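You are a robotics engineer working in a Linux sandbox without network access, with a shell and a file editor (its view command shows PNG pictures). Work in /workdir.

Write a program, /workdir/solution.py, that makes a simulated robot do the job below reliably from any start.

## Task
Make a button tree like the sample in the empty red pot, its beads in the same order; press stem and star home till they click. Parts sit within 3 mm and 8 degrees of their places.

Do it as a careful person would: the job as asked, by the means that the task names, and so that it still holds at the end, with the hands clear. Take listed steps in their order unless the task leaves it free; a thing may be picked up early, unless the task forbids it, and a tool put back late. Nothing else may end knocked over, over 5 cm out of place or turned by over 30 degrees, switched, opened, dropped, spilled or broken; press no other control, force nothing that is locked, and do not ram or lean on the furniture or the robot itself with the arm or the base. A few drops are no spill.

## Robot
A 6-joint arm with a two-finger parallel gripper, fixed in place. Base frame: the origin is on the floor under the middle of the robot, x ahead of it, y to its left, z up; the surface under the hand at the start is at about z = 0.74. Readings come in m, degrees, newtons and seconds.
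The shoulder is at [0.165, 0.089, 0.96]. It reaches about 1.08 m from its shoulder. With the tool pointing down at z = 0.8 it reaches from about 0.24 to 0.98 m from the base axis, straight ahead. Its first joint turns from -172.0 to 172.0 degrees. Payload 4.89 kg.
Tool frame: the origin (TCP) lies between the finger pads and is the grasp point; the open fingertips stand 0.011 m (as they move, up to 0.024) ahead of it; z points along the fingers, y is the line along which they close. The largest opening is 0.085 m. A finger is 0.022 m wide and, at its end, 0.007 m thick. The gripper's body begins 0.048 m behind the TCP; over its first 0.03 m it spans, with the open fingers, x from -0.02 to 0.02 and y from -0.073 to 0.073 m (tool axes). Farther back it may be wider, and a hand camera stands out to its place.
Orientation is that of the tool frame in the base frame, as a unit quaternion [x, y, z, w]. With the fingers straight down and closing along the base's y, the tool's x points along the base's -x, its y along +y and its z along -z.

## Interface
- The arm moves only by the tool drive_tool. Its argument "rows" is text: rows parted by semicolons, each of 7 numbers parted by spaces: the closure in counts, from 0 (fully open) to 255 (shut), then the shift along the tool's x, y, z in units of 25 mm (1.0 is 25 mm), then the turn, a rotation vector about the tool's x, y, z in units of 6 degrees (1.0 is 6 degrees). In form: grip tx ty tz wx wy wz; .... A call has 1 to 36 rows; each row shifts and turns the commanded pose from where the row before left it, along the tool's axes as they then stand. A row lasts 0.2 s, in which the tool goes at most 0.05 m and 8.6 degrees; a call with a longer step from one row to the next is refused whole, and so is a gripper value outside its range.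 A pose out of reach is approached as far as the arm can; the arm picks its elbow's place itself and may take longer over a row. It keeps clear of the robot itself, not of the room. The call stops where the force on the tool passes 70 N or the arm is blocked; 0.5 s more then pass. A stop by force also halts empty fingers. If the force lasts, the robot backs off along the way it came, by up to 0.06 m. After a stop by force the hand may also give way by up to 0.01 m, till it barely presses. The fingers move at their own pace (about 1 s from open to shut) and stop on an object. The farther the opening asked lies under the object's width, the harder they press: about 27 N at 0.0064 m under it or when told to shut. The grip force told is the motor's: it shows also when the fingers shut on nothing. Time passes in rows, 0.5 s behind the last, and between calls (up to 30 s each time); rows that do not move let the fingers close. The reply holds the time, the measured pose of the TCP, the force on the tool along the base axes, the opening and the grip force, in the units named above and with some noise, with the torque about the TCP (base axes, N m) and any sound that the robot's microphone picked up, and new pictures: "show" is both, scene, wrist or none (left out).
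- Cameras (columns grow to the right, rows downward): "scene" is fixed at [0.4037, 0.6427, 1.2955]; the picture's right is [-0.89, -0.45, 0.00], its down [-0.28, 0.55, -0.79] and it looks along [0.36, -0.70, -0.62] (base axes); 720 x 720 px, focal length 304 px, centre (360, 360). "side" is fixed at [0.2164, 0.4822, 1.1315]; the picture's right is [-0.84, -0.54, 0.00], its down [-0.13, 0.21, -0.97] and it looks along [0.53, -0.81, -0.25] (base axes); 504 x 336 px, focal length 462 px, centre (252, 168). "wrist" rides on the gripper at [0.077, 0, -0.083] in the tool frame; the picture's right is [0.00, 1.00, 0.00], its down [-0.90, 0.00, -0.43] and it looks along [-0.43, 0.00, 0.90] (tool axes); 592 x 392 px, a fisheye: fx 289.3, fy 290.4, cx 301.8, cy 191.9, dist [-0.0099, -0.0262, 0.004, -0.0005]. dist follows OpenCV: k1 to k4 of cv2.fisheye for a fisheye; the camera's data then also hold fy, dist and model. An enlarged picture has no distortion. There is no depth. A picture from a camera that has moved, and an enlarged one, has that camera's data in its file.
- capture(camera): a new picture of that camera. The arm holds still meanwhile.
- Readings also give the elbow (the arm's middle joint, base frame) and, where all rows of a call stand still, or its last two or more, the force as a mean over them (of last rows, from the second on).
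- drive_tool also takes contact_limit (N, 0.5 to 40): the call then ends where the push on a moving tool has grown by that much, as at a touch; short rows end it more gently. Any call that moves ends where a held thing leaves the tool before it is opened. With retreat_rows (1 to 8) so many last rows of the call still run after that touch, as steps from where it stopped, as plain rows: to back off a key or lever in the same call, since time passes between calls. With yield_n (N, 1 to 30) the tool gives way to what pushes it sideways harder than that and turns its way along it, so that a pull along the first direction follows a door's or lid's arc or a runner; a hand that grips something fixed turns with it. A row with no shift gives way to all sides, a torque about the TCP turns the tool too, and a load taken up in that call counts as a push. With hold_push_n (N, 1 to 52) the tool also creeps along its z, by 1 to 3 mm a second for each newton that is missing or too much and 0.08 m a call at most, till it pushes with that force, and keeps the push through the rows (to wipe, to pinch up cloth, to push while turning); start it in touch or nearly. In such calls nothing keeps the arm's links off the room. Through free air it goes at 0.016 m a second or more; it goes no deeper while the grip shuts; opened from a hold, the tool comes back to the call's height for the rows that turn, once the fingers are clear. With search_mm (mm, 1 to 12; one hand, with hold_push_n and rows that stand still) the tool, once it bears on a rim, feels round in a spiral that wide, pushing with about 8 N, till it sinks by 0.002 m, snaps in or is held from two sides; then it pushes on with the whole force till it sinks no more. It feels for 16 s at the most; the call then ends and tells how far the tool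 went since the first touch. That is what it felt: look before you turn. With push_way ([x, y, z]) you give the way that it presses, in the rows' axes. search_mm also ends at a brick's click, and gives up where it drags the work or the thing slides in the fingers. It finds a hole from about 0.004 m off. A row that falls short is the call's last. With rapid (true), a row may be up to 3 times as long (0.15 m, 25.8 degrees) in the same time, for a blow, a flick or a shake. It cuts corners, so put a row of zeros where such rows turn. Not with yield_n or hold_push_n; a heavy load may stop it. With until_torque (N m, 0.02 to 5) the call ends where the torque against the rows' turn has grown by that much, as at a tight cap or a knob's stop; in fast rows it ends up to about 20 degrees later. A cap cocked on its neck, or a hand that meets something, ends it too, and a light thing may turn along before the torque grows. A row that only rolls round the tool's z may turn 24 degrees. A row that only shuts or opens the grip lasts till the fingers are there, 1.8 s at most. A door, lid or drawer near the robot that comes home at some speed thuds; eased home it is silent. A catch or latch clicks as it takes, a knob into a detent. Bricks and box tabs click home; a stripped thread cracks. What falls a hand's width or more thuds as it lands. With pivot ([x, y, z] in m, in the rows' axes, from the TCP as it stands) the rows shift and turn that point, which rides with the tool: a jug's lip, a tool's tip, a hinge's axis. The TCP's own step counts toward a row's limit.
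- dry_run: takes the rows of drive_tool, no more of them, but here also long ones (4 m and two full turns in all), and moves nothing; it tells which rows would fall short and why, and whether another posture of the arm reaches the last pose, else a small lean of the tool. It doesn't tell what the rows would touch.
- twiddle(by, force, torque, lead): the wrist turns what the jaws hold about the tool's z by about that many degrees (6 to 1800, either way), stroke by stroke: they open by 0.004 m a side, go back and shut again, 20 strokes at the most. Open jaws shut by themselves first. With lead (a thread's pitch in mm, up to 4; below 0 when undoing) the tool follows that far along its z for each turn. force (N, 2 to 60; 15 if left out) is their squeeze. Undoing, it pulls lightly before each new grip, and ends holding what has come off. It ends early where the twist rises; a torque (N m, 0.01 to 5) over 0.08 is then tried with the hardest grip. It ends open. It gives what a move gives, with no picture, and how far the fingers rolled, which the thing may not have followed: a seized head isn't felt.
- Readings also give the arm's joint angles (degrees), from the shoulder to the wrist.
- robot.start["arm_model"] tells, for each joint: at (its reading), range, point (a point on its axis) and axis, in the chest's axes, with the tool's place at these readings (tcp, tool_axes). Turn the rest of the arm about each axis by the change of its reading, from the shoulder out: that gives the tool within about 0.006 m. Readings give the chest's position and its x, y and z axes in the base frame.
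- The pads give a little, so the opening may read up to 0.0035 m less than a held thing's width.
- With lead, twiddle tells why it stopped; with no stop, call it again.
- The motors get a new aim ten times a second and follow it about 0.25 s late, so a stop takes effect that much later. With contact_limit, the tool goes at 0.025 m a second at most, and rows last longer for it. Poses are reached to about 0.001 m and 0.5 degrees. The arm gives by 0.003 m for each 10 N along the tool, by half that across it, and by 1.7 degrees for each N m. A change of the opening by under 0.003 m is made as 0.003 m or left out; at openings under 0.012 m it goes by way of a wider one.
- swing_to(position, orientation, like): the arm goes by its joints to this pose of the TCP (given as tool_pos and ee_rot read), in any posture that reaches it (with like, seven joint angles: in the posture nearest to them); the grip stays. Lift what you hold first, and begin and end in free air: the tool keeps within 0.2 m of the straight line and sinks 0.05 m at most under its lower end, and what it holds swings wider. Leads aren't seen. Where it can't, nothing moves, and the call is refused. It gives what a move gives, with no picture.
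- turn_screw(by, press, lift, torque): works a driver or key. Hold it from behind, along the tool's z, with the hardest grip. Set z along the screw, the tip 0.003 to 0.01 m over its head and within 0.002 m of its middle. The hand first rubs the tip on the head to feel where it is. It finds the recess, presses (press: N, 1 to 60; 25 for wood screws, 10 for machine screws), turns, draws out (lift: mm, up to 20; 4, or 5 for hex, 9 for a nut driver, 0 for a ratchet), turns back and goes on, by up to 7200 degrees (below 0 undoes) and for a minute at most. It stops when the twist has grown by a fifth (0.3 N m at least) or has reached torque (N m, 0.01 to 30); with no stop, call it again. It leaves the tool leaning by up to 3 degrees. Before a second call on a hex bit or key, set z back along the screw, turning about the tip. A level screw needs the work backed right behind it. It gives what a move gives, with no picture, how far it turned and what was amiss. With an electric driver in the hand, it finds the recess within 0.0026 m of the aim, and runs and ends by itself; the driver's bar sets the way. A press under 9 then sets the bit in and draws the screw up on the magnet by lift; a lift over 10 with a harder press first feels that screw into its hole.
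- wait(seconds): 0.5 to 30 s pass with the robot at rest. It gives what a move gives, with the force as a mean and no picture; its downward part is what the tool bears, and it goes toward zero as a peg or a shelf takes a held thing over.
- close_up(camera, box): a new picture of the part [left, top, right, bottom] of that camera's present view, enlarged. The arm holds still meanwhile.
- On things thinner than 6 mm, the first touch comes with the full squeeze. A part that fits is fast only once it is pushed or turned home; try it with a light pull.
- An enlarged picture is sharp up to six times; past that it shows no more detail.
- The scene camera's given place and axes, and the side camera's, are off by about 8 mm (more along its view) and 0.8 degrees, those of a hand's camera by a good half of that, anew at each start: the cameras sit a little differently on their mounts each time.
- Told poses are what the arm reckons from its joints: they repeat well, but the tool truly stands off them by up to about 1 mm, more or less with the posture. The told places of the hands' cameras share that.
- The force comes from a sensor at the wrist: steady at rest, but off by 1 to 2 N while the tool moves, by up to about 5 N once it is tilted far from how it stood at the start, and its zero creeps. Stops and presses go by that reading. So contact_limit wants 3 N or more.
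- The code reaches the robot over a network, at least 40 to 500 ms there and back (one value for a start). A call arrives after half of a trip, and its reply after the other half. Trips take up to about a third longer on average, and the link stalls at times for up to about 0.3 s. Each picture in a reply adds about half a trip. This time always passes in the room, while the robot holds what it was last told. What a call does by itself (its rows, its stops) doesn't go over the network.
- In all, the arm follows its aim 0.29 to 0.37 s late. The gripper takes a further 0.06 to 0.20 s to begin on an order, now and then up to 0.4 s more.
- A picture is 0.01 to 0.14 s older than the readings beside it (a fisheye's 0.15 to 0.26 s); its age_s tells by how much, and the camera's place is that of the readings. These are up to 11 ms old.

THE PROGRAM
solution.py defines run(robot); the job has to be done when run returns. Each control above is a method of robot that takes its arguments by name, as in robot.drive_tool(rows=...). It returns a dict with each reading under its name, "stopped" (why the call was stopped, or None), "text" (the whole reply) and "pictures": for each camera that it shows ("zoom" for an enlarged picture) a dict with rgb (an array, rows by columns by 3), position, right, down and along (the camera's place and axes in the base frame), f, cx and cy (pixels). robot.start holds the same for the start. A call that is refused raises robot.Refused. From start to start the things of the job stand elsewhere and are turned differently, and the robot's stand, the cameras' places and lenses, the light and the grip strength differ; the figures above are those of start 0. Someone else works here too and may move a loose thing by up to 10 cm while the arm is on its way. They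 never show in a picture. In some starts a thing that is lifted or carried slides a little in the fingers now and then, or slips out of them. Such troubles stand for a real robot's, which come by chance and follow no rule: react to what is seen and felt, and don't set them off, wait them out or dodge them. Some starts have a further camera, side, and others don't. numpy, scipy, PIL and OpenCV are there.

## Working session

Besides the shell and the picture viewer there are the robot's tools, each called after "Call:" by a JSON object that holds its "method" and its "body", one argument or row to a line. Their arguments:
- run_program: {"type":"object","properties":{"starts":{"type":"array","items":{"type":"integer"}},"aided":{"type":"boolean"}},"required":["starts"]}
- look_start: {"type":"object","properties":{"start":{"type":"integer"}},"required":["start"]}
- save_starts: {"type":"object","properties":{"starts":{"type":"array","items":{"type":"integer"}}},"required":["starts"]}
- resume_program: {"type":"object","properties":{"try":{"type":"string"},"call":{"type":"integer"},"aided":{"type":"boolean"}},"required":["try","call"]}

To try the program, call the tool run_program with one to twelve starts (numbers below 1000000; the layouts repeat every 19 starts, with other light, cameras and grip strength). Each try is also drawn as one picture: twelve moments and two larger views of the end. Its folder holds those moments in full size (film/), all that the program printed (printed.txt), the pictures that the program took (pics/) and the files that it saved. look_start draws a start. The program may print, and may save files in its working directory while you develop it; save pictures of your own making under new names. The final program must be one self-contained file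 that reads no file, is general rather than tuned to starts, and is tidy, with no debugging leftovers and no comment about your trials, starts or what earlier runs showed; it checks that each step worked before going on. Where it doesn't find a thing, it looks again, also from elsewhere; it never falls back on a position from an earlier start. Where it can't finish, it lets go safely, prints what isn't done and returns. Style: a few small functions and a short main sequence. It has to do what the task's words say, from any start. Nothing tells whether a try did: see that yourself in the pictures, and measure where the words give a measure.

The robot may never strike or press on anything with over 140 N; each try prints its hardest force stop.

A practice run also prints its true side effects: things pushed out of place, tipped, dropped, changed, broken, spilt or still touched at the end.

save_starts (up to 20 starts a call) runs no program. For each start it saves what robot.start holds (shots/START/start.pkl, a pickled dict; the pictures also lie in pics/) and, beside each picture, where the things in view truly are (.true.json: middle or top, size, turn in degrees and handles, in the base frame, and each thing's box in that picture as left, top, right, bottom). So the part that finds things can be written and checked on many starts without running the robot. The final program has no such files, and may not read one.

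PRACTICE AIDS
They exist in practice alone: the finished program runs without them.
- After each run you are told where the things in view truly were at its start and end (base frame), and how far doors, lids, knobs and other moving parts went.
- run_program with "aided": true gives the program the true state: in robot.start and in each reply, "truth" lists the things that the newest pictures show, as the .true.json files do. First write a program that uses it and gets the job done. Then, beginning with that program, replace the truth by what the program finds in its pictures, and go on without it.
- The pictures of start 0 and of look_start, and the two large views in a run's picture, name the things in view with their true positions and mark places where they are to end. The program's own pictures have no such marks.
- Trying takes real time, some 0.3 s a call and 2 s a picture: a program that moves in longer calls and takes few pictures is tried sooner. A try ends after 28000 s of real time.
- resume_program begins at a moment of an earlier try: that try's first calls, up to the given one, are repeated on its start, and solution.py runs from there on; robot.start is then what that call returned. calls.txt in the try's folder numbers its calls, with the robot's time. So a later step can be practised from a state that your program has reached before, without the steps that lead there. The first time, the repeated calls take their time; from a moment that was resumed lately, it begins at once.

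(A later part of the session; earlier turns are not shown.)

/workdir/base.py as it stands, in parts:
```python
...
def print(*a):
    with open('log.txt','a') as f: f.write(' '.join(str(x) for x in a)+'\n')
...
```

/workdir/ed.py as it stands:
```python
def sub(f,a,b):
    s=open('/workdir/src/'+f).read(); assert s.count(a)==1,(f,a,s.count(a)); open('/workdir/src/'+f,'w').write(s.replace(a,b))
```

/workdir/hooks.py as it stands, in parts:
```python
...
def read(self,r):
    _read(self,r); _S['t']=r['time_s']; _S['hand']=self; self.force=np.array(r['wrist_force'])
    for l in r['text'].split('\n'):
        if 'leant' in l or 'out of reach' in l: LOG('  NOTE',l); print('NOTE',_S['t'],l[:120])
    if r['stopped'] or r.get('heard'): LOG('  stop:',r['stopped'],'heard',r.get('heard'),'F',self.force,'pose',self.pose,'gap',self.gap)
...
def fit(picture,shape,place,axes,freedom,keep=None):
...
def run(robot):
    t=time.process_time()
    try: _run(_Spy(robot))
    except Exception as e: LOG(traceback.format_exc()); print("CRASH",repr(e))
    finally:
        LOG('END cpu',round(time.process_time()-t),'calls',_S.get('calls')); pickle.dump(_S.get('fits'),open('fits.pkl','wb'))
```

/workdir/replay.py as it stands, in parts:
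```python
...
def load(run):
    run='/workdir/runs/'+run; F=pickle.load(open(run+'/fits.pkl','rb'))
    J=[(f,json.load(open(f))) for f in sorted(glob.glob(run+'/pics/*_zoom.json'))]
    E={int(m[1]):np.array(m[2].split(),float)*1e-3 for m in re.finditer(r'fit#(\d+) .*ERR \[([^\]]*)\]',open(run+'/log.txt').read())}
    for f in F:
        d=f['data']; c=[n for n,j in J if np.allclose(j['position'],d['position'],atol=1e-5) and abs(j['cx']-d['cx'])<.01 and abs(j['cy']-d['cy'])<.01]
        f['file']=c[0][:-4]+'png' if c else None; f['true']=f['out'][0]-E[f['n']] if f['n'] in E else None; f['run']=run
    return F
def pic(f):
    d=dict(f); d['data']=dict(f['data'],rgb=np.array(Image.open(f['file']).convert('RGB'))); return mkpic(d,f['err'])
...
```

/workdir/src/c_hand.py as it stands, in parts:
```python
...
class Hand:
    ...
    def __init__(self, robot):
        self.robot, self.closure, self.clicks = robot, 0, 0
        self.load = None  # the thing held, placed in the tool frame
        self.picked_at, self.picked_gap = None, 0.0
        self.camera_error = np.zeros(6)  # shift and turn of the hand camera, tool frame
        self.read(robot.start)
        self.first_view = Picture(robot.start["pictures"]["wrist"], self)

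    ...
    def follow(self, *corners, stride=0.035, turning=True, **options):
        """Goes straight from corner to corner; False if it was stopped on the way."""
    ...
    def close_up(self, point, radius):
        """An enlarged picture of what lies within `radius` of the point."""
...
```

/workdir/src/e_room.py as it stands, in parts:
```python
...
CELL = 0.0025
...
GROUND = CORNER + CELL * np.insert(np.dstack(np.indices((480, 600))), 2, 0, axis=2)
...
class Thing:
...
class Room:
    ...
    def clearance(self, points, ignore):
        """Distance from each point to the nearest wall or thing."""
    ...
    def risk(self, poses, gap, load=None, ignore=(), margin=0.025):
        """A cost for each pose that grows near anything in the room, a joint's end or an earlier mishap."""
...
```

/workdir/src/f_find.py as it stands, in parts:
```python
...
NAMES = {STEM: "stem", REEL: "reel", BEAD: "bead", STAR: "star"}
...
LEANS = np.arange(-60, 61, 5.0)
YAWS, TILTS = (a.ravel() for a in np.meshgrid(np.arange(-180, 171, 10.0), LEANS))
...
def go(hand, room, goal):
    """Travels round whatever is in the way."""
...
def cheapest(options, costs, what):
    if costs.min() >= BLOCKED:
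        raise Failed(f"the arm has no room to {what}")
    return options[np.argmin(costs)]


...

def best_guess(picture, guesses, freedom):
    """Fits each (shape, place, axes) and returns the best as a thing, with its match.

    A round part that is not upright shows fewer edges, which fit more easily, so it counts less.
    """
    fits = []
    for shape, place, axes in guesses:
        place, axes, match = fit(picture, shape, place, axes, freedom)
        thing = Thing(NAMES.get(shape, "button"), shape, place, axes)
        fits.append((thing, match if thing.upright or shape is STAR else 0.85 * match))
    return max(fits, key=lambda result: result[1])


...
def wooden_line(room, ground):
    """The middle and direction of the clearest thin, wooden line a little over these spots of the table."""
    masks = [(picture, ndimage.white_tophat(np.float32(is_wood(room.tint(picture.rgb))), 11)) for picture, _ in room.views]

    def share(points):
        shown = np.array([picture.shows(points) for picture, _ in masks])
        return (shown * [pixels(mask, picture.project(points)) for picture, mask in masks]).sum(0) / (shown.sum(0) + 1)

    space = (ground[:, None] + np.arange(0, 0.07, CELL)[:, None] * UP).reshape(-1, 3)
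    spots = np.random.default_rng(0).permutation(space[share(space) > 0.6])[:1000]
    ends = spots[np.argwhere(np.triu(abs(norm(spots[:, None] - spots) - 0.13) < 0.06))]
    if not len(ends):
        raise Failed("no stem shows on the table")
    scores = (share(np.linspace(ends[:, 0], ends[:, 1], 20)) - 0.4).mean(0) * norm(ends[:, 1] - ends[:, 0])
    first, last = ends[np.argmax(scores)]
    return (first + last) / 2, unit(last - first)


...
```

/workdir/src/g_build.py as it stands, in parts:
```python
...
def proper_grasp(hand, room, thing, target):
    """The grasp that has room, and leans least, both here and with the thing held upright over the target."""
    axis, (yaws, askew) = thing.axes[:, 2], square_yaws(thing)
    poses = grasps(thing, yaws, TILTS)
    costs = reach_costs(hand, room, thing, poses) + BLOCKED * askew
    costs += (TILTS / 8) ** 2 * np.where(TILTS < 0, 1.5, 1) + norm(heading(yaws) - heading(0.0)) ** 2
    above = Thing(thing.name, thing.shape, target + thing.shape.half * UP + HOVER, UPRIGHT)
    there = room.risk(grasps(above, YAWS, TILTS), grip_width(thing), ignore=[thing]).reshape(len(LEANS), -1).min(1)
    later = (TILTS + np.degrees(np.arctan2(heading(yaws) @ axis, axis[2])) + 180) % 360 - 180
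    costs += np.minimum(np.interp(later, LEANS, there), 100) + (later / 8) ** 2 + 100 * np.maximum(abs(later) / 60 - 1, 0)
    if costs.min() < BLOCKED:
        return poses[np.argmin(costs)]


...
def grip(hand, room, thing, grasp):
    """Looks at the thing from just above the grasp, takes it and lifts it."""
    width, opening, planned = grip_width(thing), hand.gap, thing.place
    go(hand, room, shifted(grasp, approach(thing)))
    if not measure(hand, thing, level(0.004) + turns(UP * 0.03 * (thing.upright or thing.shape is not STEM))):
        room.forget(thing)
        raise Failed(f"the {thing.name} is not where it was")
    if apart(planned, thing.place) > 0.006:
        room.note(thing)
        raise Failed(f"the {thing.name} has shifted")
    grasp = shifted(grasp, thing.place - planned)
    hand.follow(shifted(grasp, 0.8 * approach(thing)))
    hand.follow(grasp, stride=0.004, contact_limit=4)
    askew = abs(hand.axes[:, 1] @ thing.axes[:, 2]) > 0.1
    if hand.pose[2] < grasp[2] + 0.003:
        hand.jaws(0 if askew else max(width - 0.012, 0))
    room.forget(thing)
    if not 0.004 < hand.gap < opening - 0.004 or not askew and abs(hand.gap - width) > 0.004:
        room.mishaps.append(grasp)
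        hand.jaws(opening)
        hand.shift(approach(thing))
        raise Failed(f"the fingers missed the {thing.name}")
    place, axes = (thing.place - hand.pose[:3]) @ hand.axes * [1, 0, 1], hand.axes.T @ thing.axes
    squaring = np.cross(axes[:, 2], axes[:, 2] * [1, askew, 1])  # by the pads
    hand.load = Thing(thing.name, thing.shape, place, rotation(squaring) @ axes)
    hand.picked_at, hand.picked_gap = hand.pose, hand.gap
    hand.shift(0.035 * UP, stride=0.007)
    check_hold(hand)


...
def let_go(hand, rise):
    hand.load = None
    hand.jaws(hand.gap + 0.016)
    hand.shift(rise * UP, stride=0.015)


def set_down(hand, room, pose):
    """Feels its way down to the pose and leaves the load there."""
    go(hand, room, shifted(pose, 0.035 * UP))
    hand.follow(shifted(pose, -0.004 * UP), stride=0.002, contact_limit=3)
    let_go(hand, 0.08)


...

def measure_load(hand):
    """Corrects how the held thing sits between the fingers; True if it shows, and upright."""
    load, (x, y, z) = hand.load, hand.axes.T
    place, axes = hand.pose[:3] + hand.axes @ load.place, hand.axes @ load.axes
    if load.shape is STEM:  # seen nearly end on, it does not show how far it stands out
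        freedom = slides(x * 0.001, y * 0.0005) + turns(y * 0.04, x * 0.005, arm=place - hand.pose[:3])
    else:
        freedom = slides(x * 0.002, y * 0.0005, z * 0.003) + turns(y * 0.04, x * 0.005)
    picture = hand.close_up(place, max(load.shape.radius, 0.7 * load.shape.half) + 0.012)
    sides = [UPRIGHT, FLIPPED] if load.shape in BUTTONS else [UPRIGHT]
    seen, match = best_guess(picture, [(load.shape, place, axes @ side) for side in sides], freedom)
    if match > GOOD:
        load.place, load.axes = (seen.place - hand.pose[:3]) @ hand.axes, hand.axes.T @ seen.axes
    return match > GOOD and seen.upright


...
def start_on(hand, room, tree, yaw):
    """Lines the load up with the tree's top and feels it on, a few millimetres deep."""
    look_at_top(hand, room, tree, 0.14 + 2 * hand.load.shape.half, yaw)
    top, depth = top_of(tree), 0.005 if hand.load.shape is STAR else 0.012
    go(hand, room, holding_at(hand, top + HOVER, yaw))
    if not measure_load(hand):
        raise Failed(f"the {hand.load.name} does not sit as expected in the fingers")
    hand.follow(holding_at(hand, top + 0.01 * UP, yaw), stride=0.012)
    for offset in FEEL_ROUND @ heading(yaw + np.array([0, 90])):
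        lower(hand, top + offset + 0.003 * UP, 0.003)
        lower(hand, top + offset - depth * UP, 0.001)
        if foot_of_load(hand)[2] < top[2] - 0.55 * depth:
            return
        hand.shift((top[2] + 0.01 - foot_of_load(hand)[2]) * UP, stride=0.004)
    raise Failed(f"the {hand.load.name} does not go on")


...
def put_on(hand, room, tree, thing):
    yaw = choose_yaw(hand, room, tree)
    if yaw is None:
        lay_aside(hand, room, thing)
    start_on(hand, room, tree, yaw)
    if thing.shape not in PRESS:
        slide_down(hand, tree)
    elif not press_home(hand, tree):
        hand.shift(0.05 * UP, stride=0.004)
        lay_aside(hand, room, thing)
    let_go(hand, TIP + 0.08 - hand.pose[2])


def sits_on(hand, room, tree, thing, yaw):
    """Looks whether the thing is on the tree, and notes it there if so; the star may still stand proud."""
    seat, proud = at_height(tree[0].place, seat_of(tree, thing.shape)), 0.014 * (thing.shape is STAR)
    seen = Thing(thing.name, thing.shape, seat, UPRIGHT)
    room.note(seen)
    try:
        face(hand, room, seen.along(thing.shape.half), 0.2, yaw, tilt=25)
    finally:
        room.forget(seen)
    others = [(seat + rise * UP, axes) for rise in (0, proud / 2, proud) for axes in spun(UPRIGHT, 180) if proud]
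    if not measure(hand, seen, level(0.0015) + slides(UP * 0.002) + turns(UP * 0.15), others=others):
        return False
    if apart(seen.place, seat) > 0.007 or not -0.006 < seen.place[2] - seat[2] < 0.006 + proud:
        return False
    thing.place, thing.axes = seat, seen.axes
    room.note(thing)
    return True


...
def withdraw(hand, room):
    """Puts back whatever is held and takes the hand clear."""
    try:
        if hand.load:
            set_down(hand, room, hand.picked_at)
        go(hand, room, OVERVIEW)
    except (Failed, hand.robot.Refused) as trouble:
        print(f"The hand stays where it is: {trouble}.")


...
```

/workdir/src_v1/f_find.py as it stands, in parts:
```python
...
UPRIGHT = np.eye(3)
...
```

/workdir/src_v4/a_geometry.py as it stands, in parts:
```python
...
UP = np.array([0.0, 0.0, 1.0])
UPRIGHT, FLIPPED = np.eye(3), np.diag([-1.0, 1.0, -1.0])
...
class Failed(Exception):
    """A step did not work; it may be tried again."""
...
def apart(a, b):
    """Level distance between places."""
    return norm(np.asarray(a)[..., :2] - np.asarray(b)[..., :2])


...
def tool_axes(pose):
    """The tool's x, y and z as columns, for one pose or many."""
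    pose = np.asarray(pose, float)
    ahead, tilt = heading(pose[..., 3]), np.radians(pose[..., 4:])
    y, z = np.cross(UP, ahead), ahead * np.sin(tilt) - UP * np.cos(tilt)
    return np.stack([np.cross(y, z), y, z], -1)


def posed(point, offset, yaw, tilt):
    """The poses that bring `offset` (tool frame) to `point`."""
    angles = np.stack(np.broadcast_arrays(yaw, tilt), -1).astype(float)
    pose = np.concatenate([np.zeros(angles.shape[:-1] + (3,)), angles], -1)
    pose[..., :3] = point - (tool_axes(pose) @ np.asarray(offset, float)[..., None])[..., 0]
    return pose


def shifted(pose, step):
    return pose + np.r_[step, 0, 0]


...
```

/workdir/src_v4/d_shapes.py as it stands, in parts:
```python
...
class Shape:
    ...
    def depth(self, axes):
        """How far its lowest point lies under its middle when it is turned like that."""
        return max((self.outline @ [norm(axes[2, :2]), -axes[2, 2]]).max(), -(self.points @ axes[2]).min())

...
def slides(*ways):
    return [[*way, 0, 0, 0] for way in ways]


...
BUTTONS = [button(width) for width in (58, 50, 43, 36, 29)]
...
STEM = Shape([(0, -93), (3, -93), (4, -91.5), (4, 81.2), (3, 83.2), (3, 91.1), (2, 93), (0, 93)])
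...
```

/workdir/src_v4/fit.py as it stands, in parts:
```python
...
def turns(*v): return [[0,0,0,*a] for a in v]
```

```bash
cd /workdir && cat > /tmp/e.py <<'EOF'
import sys,re; sys.path.insert(0,'/workdir')
from ed import sub
sub('f_find.py','''    space = (ground[:, None] + np.arange(0, 0.07, CELL)[:, None] * UP).reshape(-1, 3)
    spots = np.random.default_rng(0).permutation(space[share(space) > 0.6])[:1000]
''','''    layers = (ground + height * UP for height in np.arange(0, 0.07, CELL))
    spots = np.random.default_rng(0).permutation(np.vstack([layer[share(layer) > 0.6] for layer in layers]))[:400]
''')
sub('f_find.py','''def best_guess(picture, guesses, freedom):''','''def best_guess(picture, guesses, freedom, keep=None):''')
sub('f_find.py','''        place, axes, match = fit(picture, shape, place, axes, freedom)
        thing = Thing(NAMES''','''        place, axes, match = fit(picture, shape, place, axes, freedom, keep)
        thing = Thing(NAMES''')
sub('g_build.py','''    load, (x, y, z) = hand.load, hand.axes.T
    place, axes = hand.pose[:3] + hand.axes @ load.place, hand.axes @ load.axes
    if load.shape is STEM:  # seen nearly end on, it does not show how far it stands out
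        freedom = slides(x * 0.001, y * 0.0005) + turns(y * 0.04, x * 0.005, arm=place - hand.pose[:3])
    else:
        freedom = slides(x * 0.002, y * 0.0005, z * 0.003) + turns(y * 0.04, x * 0.005)
    picture = hand.close_up(place, max(load.shape.radius, 0.7 * load.shape.half) + 0.012)
    sides = [UPRIGHT, FLIPPED] if load.shape in BUTTONS else [UPRIGHT]
    seen, match = best_guess(picture, [(load.shape, place, axes @ side) for side in sides], freedom)
''','''    load, (x, y, z) = hand.load, hand.axes.T
    place, axes = hand.pose[:3] + hand.axes @ load.place, hand.axes @ load.axes
    if load.shape is STEM:  # seen nearly end on, it does not show how far it stands out
        freedom = slides(x * 0.001, y * 0.0005) + turns(y * 0.04, x * 0.005, arm=place - hand.pose[:3])
    else:
        freedom = slides(x * 0.002, y * 0.0005, z * 0.003) + turns(y * 0.04, x * 0.005)
    picture = hand.close_up(place, max(load.shape.radius, 0.7 * load.shape.half) + 0.012)
    guesses = [(load.shape, place, axes @ side) for side in ([UPRIGHT, FLIPPED] if load.shape in BUTTONS else [UPRIGHT])]
    seen, match = best_guess(picture, guesses, freedom, keep=lambda points: points[:, 2] < 0.04)
''')
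sub('g_build.py','''    costs += np.minimum(np.interp(later, LEANS, there), 100) + (later / 8) ** 2 + 100 * np.maximum(abs(later) / 60 - 1, 0)
''','''    costs += np.minimum(np.interp(later, LEANS, there), 100) + (later / 8) ** 2 + 100 * np.maximum(abs(later) / 60 - 1, 0)
    costs += 40 * (thing.shape is STEM) * (later < -20)  # the camera would look along it
''')
s=open('/workdir/src/g_build.py').read()
a=s.index('def set_down'); b=s.index('def measure_load')
s=s[:a]+'''def set_down(hand, room):
    """Lays the load on a free part of the table, turned so that it can be taken better; returns the spot."""
    load, spots = hand.load, GROUND[::8, ::8][GROUND[::8, ::8, 0] > room.low[0] + 0.18]
    spot = spots[np.argmax(np.minimum(room.clearance(spots, ()), 0.1) - 0.1 * apart(spots, room.middle))]
    turned = tool_axes(posed(spot, np.zeros(3), YAWS, TILTS)) @ load.axes
    poses = posed(np.array([spot + load.shape.depth(axes) * UP for axes in turned]), load.place, YAWS, TILTS)
    axis = turned[:, :, 2]
    awkward = 1000 * abs(axis[:, 2]) + 20 * axis[:, 0] if load.shape is STEM else -200 * axis[:, 2]
    costs = room.risk(poses, hand.gap) + room.risk(shifted(poses, 0.035 * UP), hand.gap, load) + awkward
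    pose = cheapest(poses, costs, f"put the {load.name} down")
    go(hand, room, shifted(pose, 0.035 * UP))
    hand.follow(shifted(pose, -0.004 * UP), stride=0.002, contact_limit=3)
    let_go(hand, 0.08)
    return spot


def lay_aside(hand, room, thing):
    thing.place = set_down(hand, room)
    raise Failed(f"the {thing.name} has to be taken anew")


'''+s[b:]
open('/workdir/src/g_build.py','w').write(s)
sub('g_build.py','set_down(hand, room, hand.picked_at)','set_down(hand, room)')
sub('g_build.py','"""Puts back whatever','"""Puts down whatever')
sub('g_build.py','hand.picked_at, hand.picked_gap = hand.pose, hand.gap','hand.picked_gap = hand.gap')
sub('c_hand.py','self.picked_at, self.picked_gap = None, 0.0','self.picked_gap = 0.0')
sub('g_build.py','''    """Lines the load up with the tree's top and feels it on, a few millimetres deep."""''','''    """Lines the load up with the tree's top and feels it on, a few millimetres deep; False if it is badly held."""''')
sub('g_build.py','''        raise Failed(f"the {hand.load.name} does not sit as expected in the fingers")
''','''        return False
''')
sub('g_build.py','''0.55 * depth:
            return
''','''0.55 * depth:
            return True
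''')
sub('g_build.py','''    if yaw is None:
        lay_aside(hand, room, thing)
    start_on(hand, room, tree, yaw)
''','''    if yaw is None or not start_on(hand, room, tree, yaw):
        lay_aside(hand, room, thing)
''')
EOF
python3 /tmp/e.py; sed -i "s/LOG('END cpu',round(time.process_time()-t),/import resource; LOG('END rss',resource.getrusage(0).ru_maxrss\/\/1024,'cpu',round(time.process_time()-t),/" hooks.py; ./mk.sh; cat > /tmp/sf2.py <<'EOF'
import sys; sys.path.insert(0,'/workdir')
from replay import *
for run in sys.argv[1:]:
    for f in load(run):
        if f['shape']=='STEM' and f['place'][2]>0.89 and f['gap']<0.01 and f['out'][2]>0.3 and f['file']:
            p=pic(f); foot=lambda pl,ax: ((pl-0.093*ax[:,2]-(f['place']-0.093*f['axes'][:,2]))*1e3@f['tool']).round(1)
            o=[fit(p,STEM,f['place'],f['axes'],f['freedom'],lambda P:P[:,2]<k) for k in (0.04,-0.03)]
            print(run,f['n'],'old',foot(*f['out'][:2]),'%.2f'%f['out'][2],*[(foot(*x[:2]),'%.2f'%x[2]) for x in o])
EOF
python3 /tmp/sf2.py 032_start{3,10,100,102,104,106,7} 029_start{0,5,15,7,24} 031_start118 030_start{1,6,9,11} | sed 's/array//g'
```

```text
1370 solution.py
032_start3 86 old [-0.5 -1.1  0. ] 0.71 (([-0.4, -1.2, -0. ]), '0.85') (([-0.5, -1.3, -0. ]), '0.89')
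032_start3 93 old [-2.8 -1.   0.1] 0.62 (([-2.9, -1.1,  0.1]), '0.80') (([ 1.8, -1.3, -0.1]), '0.78')
032_start3 111 old [-1.8 -0.8 -1.6] 0.59 (([-0.1, -0.4, -0.2]), '0.76') (([7.2, 0.8, 6.5]), '0.71')
032_start3 113 old [ 1.6 -0.4  1.2] 0.60 (([ 1.3, -0.4,  1.3]), '0.81') (([ 1.4, -0.3,  1.3]), '0.85')
032_start3 115 old [ 0.  -0.3  0.2] 0.61 (([-2.6, -0.5, -0.5]), '0.91') (([7.5, 1.4, 6.6]), '0.92')
032_start10 104 old [-2.7 -0.4  4.4] 0.63 (([-3.5, -0.6,  5. ]), '0.78') (([-4.2, -0.4,  4. ]), '0.73')
032_start10 106 old [ 1.1 -0.2 -3.1] 0.57 (([ 1.4, -0.1, -2.1]), '0.67') (([ 1. , -0.1, -1.2]), '0.66')
032_start100 88 old [ 0.4  1.4 -0. ] 0.72 (([ 0.3,  1.3, -0. ]), '0.82') (([0.4, 1.4, 0. ]), '0.87')
032_start100 95 old [1.2 1.  0. ] 0.67 (([ 1.3,  1. , -0.1]), '0.79') (([ 1.3,  1. , -0.1]), '0.84')
032_start102 99 old [-4.1 -0.5 -2.8] 0.52 (([-4.4, -0.9, -2.2]), '0.76') (([-0.8, -0.5, -0.4]), '0.70')
032_start104 118 old [ 3.6 -1.5  1.5] 0.63 (([ 2.7, -1.5,  2.4]), '0.82') (([ 3.2, -1.4,  2.6]), '0.78')
032_start106 135 old [-0.6  0.7 -0.4] 0.63 (([-0.6,  0.6, -0.5]), '0.78') (([-0.6,  0.5, -0.5]), '0.81')
032_start7 87 old [ 0.6 -0.9  0.1] 0.69 (([ 0.6, -0.9, -0. ]), '0.81') (([ 0.6, -0.9, -0.2]), '0.79')
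032_start7 94 old [ 1.3 -0.6 -0. ] 0.64 (([ 1.7, -0.7,  0.1]), '0.80') (([ 1.7, -0.7,  0.1]), '0.80')
029_start0 86 old [-0.7  0.6 -0. ] 0.64 (([-0.7,  0.6, -0. ]), '0.80') (([-0.7,  0.6, -0. ]), '0.85')
029_start0 88 old [-0.5  0.3 -0. ] 0.59 (([-0.5,  0.3, -0. ]), '0.77') (([-0.5,  0.3, -0. ]), '0.83')
029_start5 85 old [-0.1  1.2  0. ] 0.71 (([-0.2,  1.3,  0. ]), '0.83') (([-0.1,  1.3,  0. ]), '0.86')
029_start15 80 old [ 1.1  0.5 -0.2] 0.71 (([ 1.1,  0.4, -0.3]), '0.83') (([ 1.1,  0.4, -0.3]), '0.77')
029_start15 82 old [ 5.9 -0.5 -1.6] 0.70 (([ 5.8, -0.6, -1.5]), '0.82') (([ 5.8, -0.6, -1.4]), '0.75')
029_start15 84 old [ 1.4  0.3 -0.8] 0.76 (([ 1.3,  0.3, -0.4]), '0.87') (([ 1.3,  0.2, -0.4]), '0.84')
029_start7 84 old [ 0.8 -1.2 -0.1] 0.69 (([ 0.8, -1.2, -0.1]), '0.81') (([ 0.8, -1.3, -0.2]), '0.84')
029_start24 88 old [-0.1 -0.1  0.1] 0.69 (([-0. , -0.1,  0. ]), '0.86') (([ 0.1, -0.2,  0.1]), '0.88')
031_start118 88 old [ 0.5 -0.1 -0. ] 0.71 (([ 0.4, -0.2, -0.1]), '0.84') (([ 0.5, -0.2, -0.1]), '0.86')
030_start1 85 old [-0.1  0.7  0. ] 0.74 (([-0.1,  0.6, -0. ]), '0.88') (([0. , 0.6, 0.1]), '0.91')
030_start6 84 old [ 1.4 -0.7  0. ] 0.70 (([ 1.5, -0.8, -0.1]), '0.87') (([ 1.6, -0.8, -0.1]), '0.88')
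030_start9 98 old [ 4.3 -1.9  2.6] 0.69 (([ 8. , -0.8,  8.2]), '0.86') (([17.8,  1.2, 15. ]), '0.45')
030_start11 88 old [ 0.6  1.  -0.1] 0.72 (([ 0.6,  1. , -0.2]), '0.86') (([ 0.7,  0.9, -0.1]), '0.84')
```

```bash
cd /workdir && ls && cat mk.sh mki.py lg.sh && wc -l src/*.py
```

```text
base.py
dev.py
e1.py
e2.py
e3.py
e3s.py
e4.py
ed.py
feas.py
hooks.py
inject.py
lg.sh
mk.sh
mki.py
mont.py
pics
replay.py
runs
shots
sim.py
solution.py
src
src_v1
src_v2
src_v3
src_v4
st.py
start0
t1.py
t10.py
t11.py
t12.py
t13.py
t14.py
t15.py
t16.py
t17.py
t2.py
t3.py
t4.py
t5.py
t6.py
t7.py
t8.py
t9.py
tools_t.py
v
vis.py
x1.py
x2.py
#!/bin/bash
cd /workdir; cat src/[a-z]_*.py "$@" > solution.py; python3 -c "import ast;ast.parse(open('solution.py').read())"; wc -l solution.py
import sys,pickle,subprocess
modes={int(a.split('=')[0]):a.split('=')[1] for a in sys.argv[2:]}
pos={s:list(map(float,pickle.load(open(f'/workdir/shots/{s}/start.pkl','rb'))['tool_pos'])) for s in modes}
open('/tmp/inj.py','w').write(open('/workdir/inject.py').read().replace('@POS@',repr(pos)).replace('@MODES@',repr(modes)).replace('@SEED@',sys.argv[1]))
subprocess.run(['/workdir/mk.sh','hooks.py','/tmp/inj.py'])
#!/bin/bash
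# lg.sh run [from] [to]
awk -v a=${2:-0} -v b=${3:-99999} '$1+0>=a && $1+0<=b && /^ *[0-9]+\.[0-9] /' runs/$1/log.txt | sed 's/stopped in row/row/; s/the force on the tool changed by as much as was asked/contact/; s/; the commanded pose[^h]*\(the row.s line, as far along as the tool got\|the measured one\)//; s/; the commanded pose now lies on the row.s line, as far along as the tool got//; s/; the commanded pose is now the measured one//; s/array//g; s/  */ /g' | grep -v " hover \| start_on call\| thread (\| pick (" | cut -c1-170
   91 src/a_geometry.py
   69 src/b_picture.py
   68 src/c_hand.py
  156 src/d_shapes.py
  231 src/e_room.py
  366 src/f_find.py
   99 src/fit.py
  389 src/g_build.py
    9 src/shapes.py
 1478 total
```

```bash
cd /workdir && cat src/a_geometry.py src/b_picture.py src/c_hand.py src/d_shapes.py
```

```text
"""Builds a button tree like the sample: stem, reel, buttons and beads in turn, star.

A hand pose is (x, y, z, yaw, tilt): the fingers close along a level line, and lean by
`tilt` degrees toward the heading `yaw`. Lengths are metres unless they are marked mm.
"""
from dataclasses import dataclass
from functools import cached_property

import cv2
import numpy as np
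from scipy import ndimage
from scipy.optimize import least_squares, linear_sum_assignment
from scipy.spatial.transform import Rotation

MM = 1e-3
UP = np.array([0.0, 0.0, 1.0])
UPRIGHT, FLIPPED = np.eye(3), np.diag([-1.0, 1.0, -1.0])
TABLE = 0.74


class Failed(Exception):
    """A step did not work; it may be tried again."""


class GiveUp(Exception):
    """The job cannot go on."""


# ---------------------------------------------------------------- geometry

def norm(v):
    return np.linalg.norm(v, axis=-1)


def unit(v):
    return v / (norm(v)[..., None] + 1e-12)


def apart(a, b):
    """Level distance between places."""
    return norm(np.asarray(a)[..., :2] - np.asarray(b)[..., :2])


def at_height(place, z):
    return np.array([place[0], place[1], z])


def rotation(vector):
    return Rotation.from_rotvec(vector).as_matrix()


def heading(yaw):
    a = np.radians(yaw)
    return np.stack([np.cos(a), np.sin(a), np.zeros_like(a)], -1)


def yaw_of(v):
    return np.degrees(np.arctan2(v[..., 1], v[..., 0]))


def tool_axes(pose):
    """The tool's x, y and z as columns, for one pose or many."""
    pose = np.asarray(pose, float)
    ahead, tilt = heading(pose[..., 3]), np.radians(pose[..., 4:])
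    y, z = np.cross(UP, ahead), ahead * np.sin(tilt) - UP * np.cos(tilt)
    return np.stack([np.cross(y, z), y, z], -1)


def posed(point, offset, yaw, tilt):
    """The poses that bring `offset` (tool frame) to `point`."""
    angles = np.stack(np.broadcast_arrays(yaw, tilt), -1).astype(float)
    pose = np.concatenate([np.zeros(angles.shape[:-1] + (3,)), angles], -1)
    pose[..., :3] = point - (tool_axes(pose) @ np.asarray(offset, float)[..., None])[..., 0]
    return pose


def shifted(pose, step):
    return pose + np.r_[step, 0, 0]


def wound(pose, yaw):
    """The same pose, with its yaw within half a turn of the given one."""
    return np.r_[pose[:3], yaw + (pose[3] - yaw + 180) % 360 - 180, pose[4]]


def between(a, b, length, turn):
    """Poses from just after a up to b, at most `length` and `turn` apart."""
    count = int(max(norm(b[:3] - a[:3]) / length, norm(b[3:] - a[3:]) / turn)) + 1
    return np.linspace(a, b, count + 1)[1:]


# ---------------------------------------------------------------- pictures

def pixels(image, uv):
    """The image's values at fractional (column, row) places; zero outside it."""
    count, depth = uv.size // 2, image.shape[2:]
    sheet = np.resize(uv.astype(np.float32), (count // 512 + 1, 512, 2))
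    values = cv2.remap(image, sheet, None, cv2.INTER_LINEAR)
    return values.reshape(-1, *depth)[:count].reshape(uv.shape[:-1] + depth)


class Picture:
    """A picture of the hand camera, placed by the hand's present calibration."""

    def __init__(self, data, hand):
        self.data, self.rgb, self.gap = data, data["rgb"], hand.gap
        self.tcp, self.tool = hand.pose[:3].copy(), hand.axes
        self.size = np.array(self.rgb.shape[1::-1])
        self.place(hand.camera_error)

    def place(self, error):
        told = np.array([self.data[k] for k in ("right", "down", "along")]).T
        self.eye = self.data["position"] + self.tool @ error[:3]
        self.axes = rotation(self.tool @ error[3:]) @ told

    def project(self, points):
        d, v = self.data, (points - self.eye) @ self.axes
        if d.get("model") != "fisheye":
            return v[..., :2] / np.maximum(v[..., 2:], 1e-6) * d["f"] + [d["cx"], d["cy"]]
        angle = np.minimum(np.arctan2(norm(v[..., :2]), v[..., 2]), 1.3)
        bent = angle * np.polyval([*d["dist"][::-1], 1], angle ** 2)
        return unit(v[..., :2]) * bent[..., None] * [d["f"], d["fy"]] + [d["cx"], d["cy"]]

    def shows(self, points):
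        """Which points lie in the frame and not behind a finger."""
        uv = self.project(points)
        framed = ((uv > 3) & (uv < self.size - 4)).all(-1)
        return framed & ~behind_fingers((self.eye - self.tcp) @ self.tool, (points - self.tcp) @ self.tool, self.gap)

    @cached_property
    def edges(self):
        """Maps of the edges, from blurred to sharp; an edge is a vector at twice the angle of its normal."""
        smooth = cv2.GaussianBlur(np.log(self.rgb.astype(np.float32) + 20), (0, 0), 1.2)
        dv, du = np.gradient(smooth, axis=(0, 1))
        doubled = ((du + 1j * dv) ** 2).mean(-1)
        strength, normal = np.sqrt(abs(doubled)), np.exp(0.5j * np.angle(doubled))
        uv, step = np.dstack(np.indices(strength.shape)[::-1]), np.dstack([normal.real, normal.imag])
        crest = (strength >= pixels(strength, uv + step)) & (strength > pixels(strength, uv - step))
        grain = max(0.006, 4 * np.percentile(strength, 30))
        field = crest * strength ** 4 / (strength ** 4 + grain ** 4) * normal ** 2
        field = np.dstack([field.real, field.imag]).astype(np.float32)
        return [cv2.GaussianBlur(field, (0, 0), blur) * blur * 2.5 for blur in (7, 3.5, 1.8, 1.2)]


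def finger_reach(gap):
    """How far the fingertips stand ahead of the TCP at this opening."""
    return np.sqrt(0.0575 ** 2 - (gap / 2 - 0.0055) ** 2) - 0.033


def behind_fingers(eye, points, gap):
    """Which points (tool frame) a finger hides from the eye."""
    hidden = np.zeros(points.shape[:-1], bool)
    for x in (0.011, 0.0, -0.011):
        share = (eye[0] - x) / (eye[0] - points[..., 0] + 1e-9)
        hit = eye + (points - eye) * share[..., None]
        back, out = finger_reach(gap) - hit[..., 2], abs(hit[..., 1]) - gap / 2
        hidden |= (share > 0) & (share < 1) & (back > -MM) & (out > -MM) & (out < 0.01 + 0.7 * back)
    return hidden


# ---------------------------------------------------------------- the hand

CAMERA = np.array([0.077, 0.0, -0.083])  # tool frame
OPEN = 0.085


class Hand:
    """Moves by poses and keeps the latest readings."""

    def __init__(self, robot):
        self.robot, self.closure, self.clicks = robot, 0, 0
        self.load = None  # the thing held, placed in the tool frame
        self.picked_gap = 0.0
        self.camera_error = np.zeros(6)  # shift and turn of the hand camera, tool frame
        self.read(robot.start)
        self.first_view = Picture(robot.start["pictures"]["wrist"], self)

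    def read(self, reply):
        self.axes = Rotation.from_quat(reply["ee_rot"]).as_matrix()
        yaw = yaw_of(np.cross(self.axes[:, 1], UP))
        tilt = np.degrees(np.arctan2(self.axes[:, 2] @ heading(yaw), -self.axes[2, 2]))
        self.pose = np.r_[reply["tool_pos"], yaw, tilt]
        self.gap = reply["finger_gap"]
        self.stopped = "it leant on something" if "leant on" in reply["text"] else reply["stopped"]
        self.clicks += ("snap" in str(reply.get("heard"))) - ("pop" in str(reply.get("heard")))

    def drive(self, steps, **options):
        rows = "; ".join(f"{self.closure} " + " ".join(f"{v:.4f}" for v in step) for step in steps)
        self.read(self.robot.drive_tool(rows=rows, **options))

    def follow(self, *corners, stride=0.035, turning=True, **options):
        """Goes straight from corner to corner; False if it was stopped on the way."""
        poses, last = [], wound(self.pose, corners[0][3])
        for corner in corners:
            poses += [*between(last, corner, stride, 7.5), corner]
            last = corner
        for part in np.array_split(poses, len(poses) // 34 + 1):
            place, axes, steps = self.pose[:3], self.axes, []
            for pose, new in zip(part, tool_axes(part)):
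                turn = Rotation.from_matrix(axes.T @ new).as_rotvec(degrees=True) * turning
                steps.append([*((pose[:3] - place) @ axes / 0.025), *(turn / 6)])
                place, axes = pose[:3], new
            self.drive(steps + [[0] * 6] * 2, **options)
            if self.stopped:
                return False
        return True

    def shift(self, step, **options):
        return self.follow(shifted(self.pose, step), turning=False, **options)

    def jaws(self, opening):
        self.closure = int(round(255 * (1 - min(opening, OPEN) / OPEN)))
        self.drive([[0] * 6])

    def look(self):
        return Picture(self.robot.capture(camera="wrist")["pictures"]["wrist"], self)

    def close_up(self, point, radius):
        """An enlarged picture of what lies within `radius` of the point."""
        view, local = self.first_view, (point - self.pose[:3]) @ self.axes
        view.place(self.camera_error)
        middle = view.project(view.tcp + view.tool @ local)
        half = np.clip(view.data["f"] * radius / norm(local - CAMERA), 50, 190)
        middle = np.clip(middle, half, view.size - half)
        box = [int(v) for v in (*(middle - half), *(middle + half))]
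        return Picture(self.robot.close_up(camera="wrist", box=box)["pictures"]["zoom"], self)


# ---------------------------------------------------------------- shapes and their fit to a picture

class Shape:
    """A turned part, given by its (radius, height) outline in mm about its middle.

    `plate` adds a flat piece: its (x, height) outline and half its thickness along y.
    """

    def __init__(self, outline, plate=None, half_thick=0):
        self.outline, self.half_thick = np.array(outline, float) * MM, half_thick * MM
        self.plate = None if plate is None else np.array(plate) * MM
        self.radius, self.half = self.outline.max(0)
        way = unit(np.diff(self.outline, axis=0))
        creases = [self.ring(*corner) for corner, a, b in zip(self.outline[1:], way, way[1:])
                   if a @ b < 0.9 and corner[0] > 0]
        self.flank = np.array([[*spot, w[1], -w[0]] for a, b, w in zip(self.outline, self.outline[1:], way)
                               for spot in np.linspace(a, b, min(int(norm(b - a) / 4e-4), 120) + 3)[1:-1]
                               if w[1] > 0.2])
        self.sections = [self.section(self.outline)]
        if plate is not None:
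            creases += self.plate_edges()
            self.sections.append(self.section(self.plate))
            self.radius, self.half = self.plate.max(0)[0], -self.outline[0, 1]
        self.width = 2 * (self.half_thick or self.radius)  # where the fingers take it
        self.points, self.tangents = (np.vstack(column) for column in zip(*creases))

    @staticmethod
    def ring(radius, height):
        out = heading(np.linspace(0, 360, int(20 + radius / 2e-4), endpoint=False))
        return radius * out + height * UP, np.cross(UP, out)

    def plate_edges(self):
        corners, side = np.insert(self.plate, 1, 0, axis=1), np.array([0, self.half_thick, 0])
        lines = [(a + s, b + s) for a, b in zip(corners, np.roll(corners, 1, 0)) for s in (side, -side)]
        lines += [(a - side, a + side) for a in corners]
        return [(np.linspace(a, b, 18)[1:-1], np.tile(unit(b - a), (16, 1))) for a, b in lines]

    @staticmethod
    def section(outline):
        cells = np.zeros((2001, 1001), np.uint8)
        cv2.fillPoly(cells, [np.round(outline / 1e-4 + [500, 1000]).astype(np.int32)], 1)
        return cv2.erode(cells, np.ones((5, 5), np.uint8)) > 0

    def depth(self, axes):
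        """How far its lowest point lies under its middle when it is turned like that."""
        return max((self.outline @ [norm(axes[2, :2]), -axes[2, 2]]).max(), -(self.points @ axes[2]).min())

    def contains(self, points):
        row = np.clip(points[..., 2] / 1e-4 + 1000.5, 0, 2000).astype(int)
        across = np.maximum(norm(points[..., :2]), 4e-4), points[..., 0]
        inside = [cells[row, np.clip(a / 1e-4 + 500.5, 0, 1000).astype(int)] for cells, a in zip(self.sections, across)]
        return inside[0] | inside[-1] & (abs(points[..., 1]) < self.half_thick - 2e-4)

    def hides(self, points, eye):
        return self.contains(points[:, None] + unit(eye - points)[:, None] * np.geomspace(4e-4, 0.09, 60)[:, None]).any(1)

    def edges(self, eye):
        """Points and tangents of the creases and contours that show from the eye."""
        radius, height, out, up = self.flank.T
        cosine = (radius - up * (eye[2] - height) / out) / (norm(eye[:2]) + 1e-9)
        radius, height, out, up = self.flank[abs(cosine) < 1].T[..., None]
        points, tangents = [self.points], [self.tangents]
        for side in (-1, 1):
            way = heading(yaw_of(eye) + side * np.degrees(np.arccos(cosine[abs(cosine) < 1])))
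            points.append(way * radius + UP * height)
            tangents.append(unit(np.cross(way * out + UP * up, eye - points[-1])))
        points, tangents = np.vstack(points), np.vstack(tangents)
        seen = ~self.hides(points, eye)
        return points[seen], tangents[seen]


def slides(*ways):
    return [[*way, 0, 0, 0] for way in ways]


def level(size):
    return slides((size, 0, 0), (0, size, 0))


def turns(*axes, arm=(0, 0, 0)):
    """Turns about a pivot from which `arm` leads to the shape's middle."""
    return [[*np.cross(axis, arm), *axis] for axis in axes]


def fit(picture, shape, place, axes, freedom, keep=None):
    """Lays the shape's edges on the picture's: returns its place, its axes and the share that matches.

    `freedom` lists the ways it may be off (`slides` and `turns`), each as long as is likely.
    `keep` tells which of the shape's points to use.
    """
    freedom, random = np.array(freedom, float), np.random.default_rng(0)

    def moved(amounts):
        change = amounts @ freedom
        return place + change[..., :3], rotation(change[..., 3:]) @ axes

    def narrow_down(fields):
        best, spread, count = np.zeros(len(freedom)), np.eye(len(freedom)), 2000
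        for field in fields:
            middle, frame = moved(best)
            points, tangents = shape.edges((picture.eye - middle) @ frame)
            used = np.flatnonzero(picture.shows(middle + points @ frame.T) & (keep(points) if keep else True))
            if len(used) < 30:
                return place, axes, 0.0
            used = random.permutation(used)[:400]
            ends = picture.project(middle + [points[used], points[used] + 1e-4 * tangents[used]] @ frame.T)
            du, dv = unit(ends[1] - ends[0]).T
            doubled = np.stack([dv ** 2 - du ** 2, -2 * du * dv], -1)
            for _ in range(4):
                tries = np.vstack([best, random.multivariate_normal(best, spread, count)])
                middles, frames = moved(tries)
                uv = picture.project(middles[:, None] + points[used] @ frames.transpose(0, 2, 1))
                match = (pixels(field, uv) * doubled).sum(-1).mean(-1)
                elite = np.argsort(0.004 * (tries ** 2).sum(1) - match)[:max(12, count // 40)]
                best, scatter, count = tries[elite[0]], tries[elite] - tries[elite[0]], 200
                spread = 1.5 * scatter.T @ scatter / len(elite) + 1e-6 * np.eye(len(best))
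        return *moved(tempered(best)), match[elite[0]]

    def tempered(amounts):
        """Apparent size tells distance only roughly, so along the line of sight the expected place counts too."""
        doubt = np.r_[place - picture.eye, 0, 0, 0] * 0.15 * MM / max(shape.radius, shape.half)
        way = np.linalg.lstsq(freedom.T, doubt, rcond=None)[0]
        return amounts - np.allclose(way @ freedom, doubt) * way * (way @ amounts) / (way @ way + 1)

    return best_fit([narrow_down(picture.edges), narrow_down(picture.edges[2:])])


def best_fit(fits):
    return max(fits, key=lambda result: result[2])


def bored(half, outside):
    """The shape of a part with the kit's chamfered hole."""
    hole = [(4.4, 0.8 - half), (5.2, -half)]
    return Shape(hole + outside + [(r, -z) for r, z in hole[::-1]] + hole)


def mirrored(upper):
    return [(r, -z) for r, z in upper[::-1]] + upper


def button(width):
    r = width / 2
    return bored(4.5, mirrored([(r, 3.3), (r - 1.2, 4.5)]) + [(r - 2.85, 4.5), (r - 2.85, 1.5), (6.8, 1.5), (6.8, 4.5)])


BUTTONS = [button(width) for width in (58, 50, 43, 36, 29)]
BEAD = bored(8, [(np.sqrt(106 - 0.94 * z * z), z) for z in np.linspace(-8, 8, 61)])
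REEL = bored(13, mirrored([(14.4, 6.6), (13.6, 9.1), (15, 10), (15, 12), (14, 13)]))
STEM = Shape([(0, -93), (3, -93), (4, -91.5), (4, 81.2), (3, 83.2), (3, 91.1), (2, 93), (0, 93)])
POT = Shape([(0, -23), (35.7, -23), (41.9, 15), (44.4, 15), (44.4, 22.1), (43.5, 23), (40.7, 23), (40.7, 22.9),
             (5.2, 22.9), (4.2, 21.9), (4.2, -1), (0, -1)])
STAR = Shape([(0, -20.2), (7.3, -20.2), (7.3, -17.5), (5.7, -12.6), (5.3, -7.6), (0, -7.6)],
             [(r * np.sin(k * np.pi / 5), 0.5 + r * np.cos(k * np.pi / 5)) for k, r in enumerate([19.4, 9.2] * 5)], 4.7)
```

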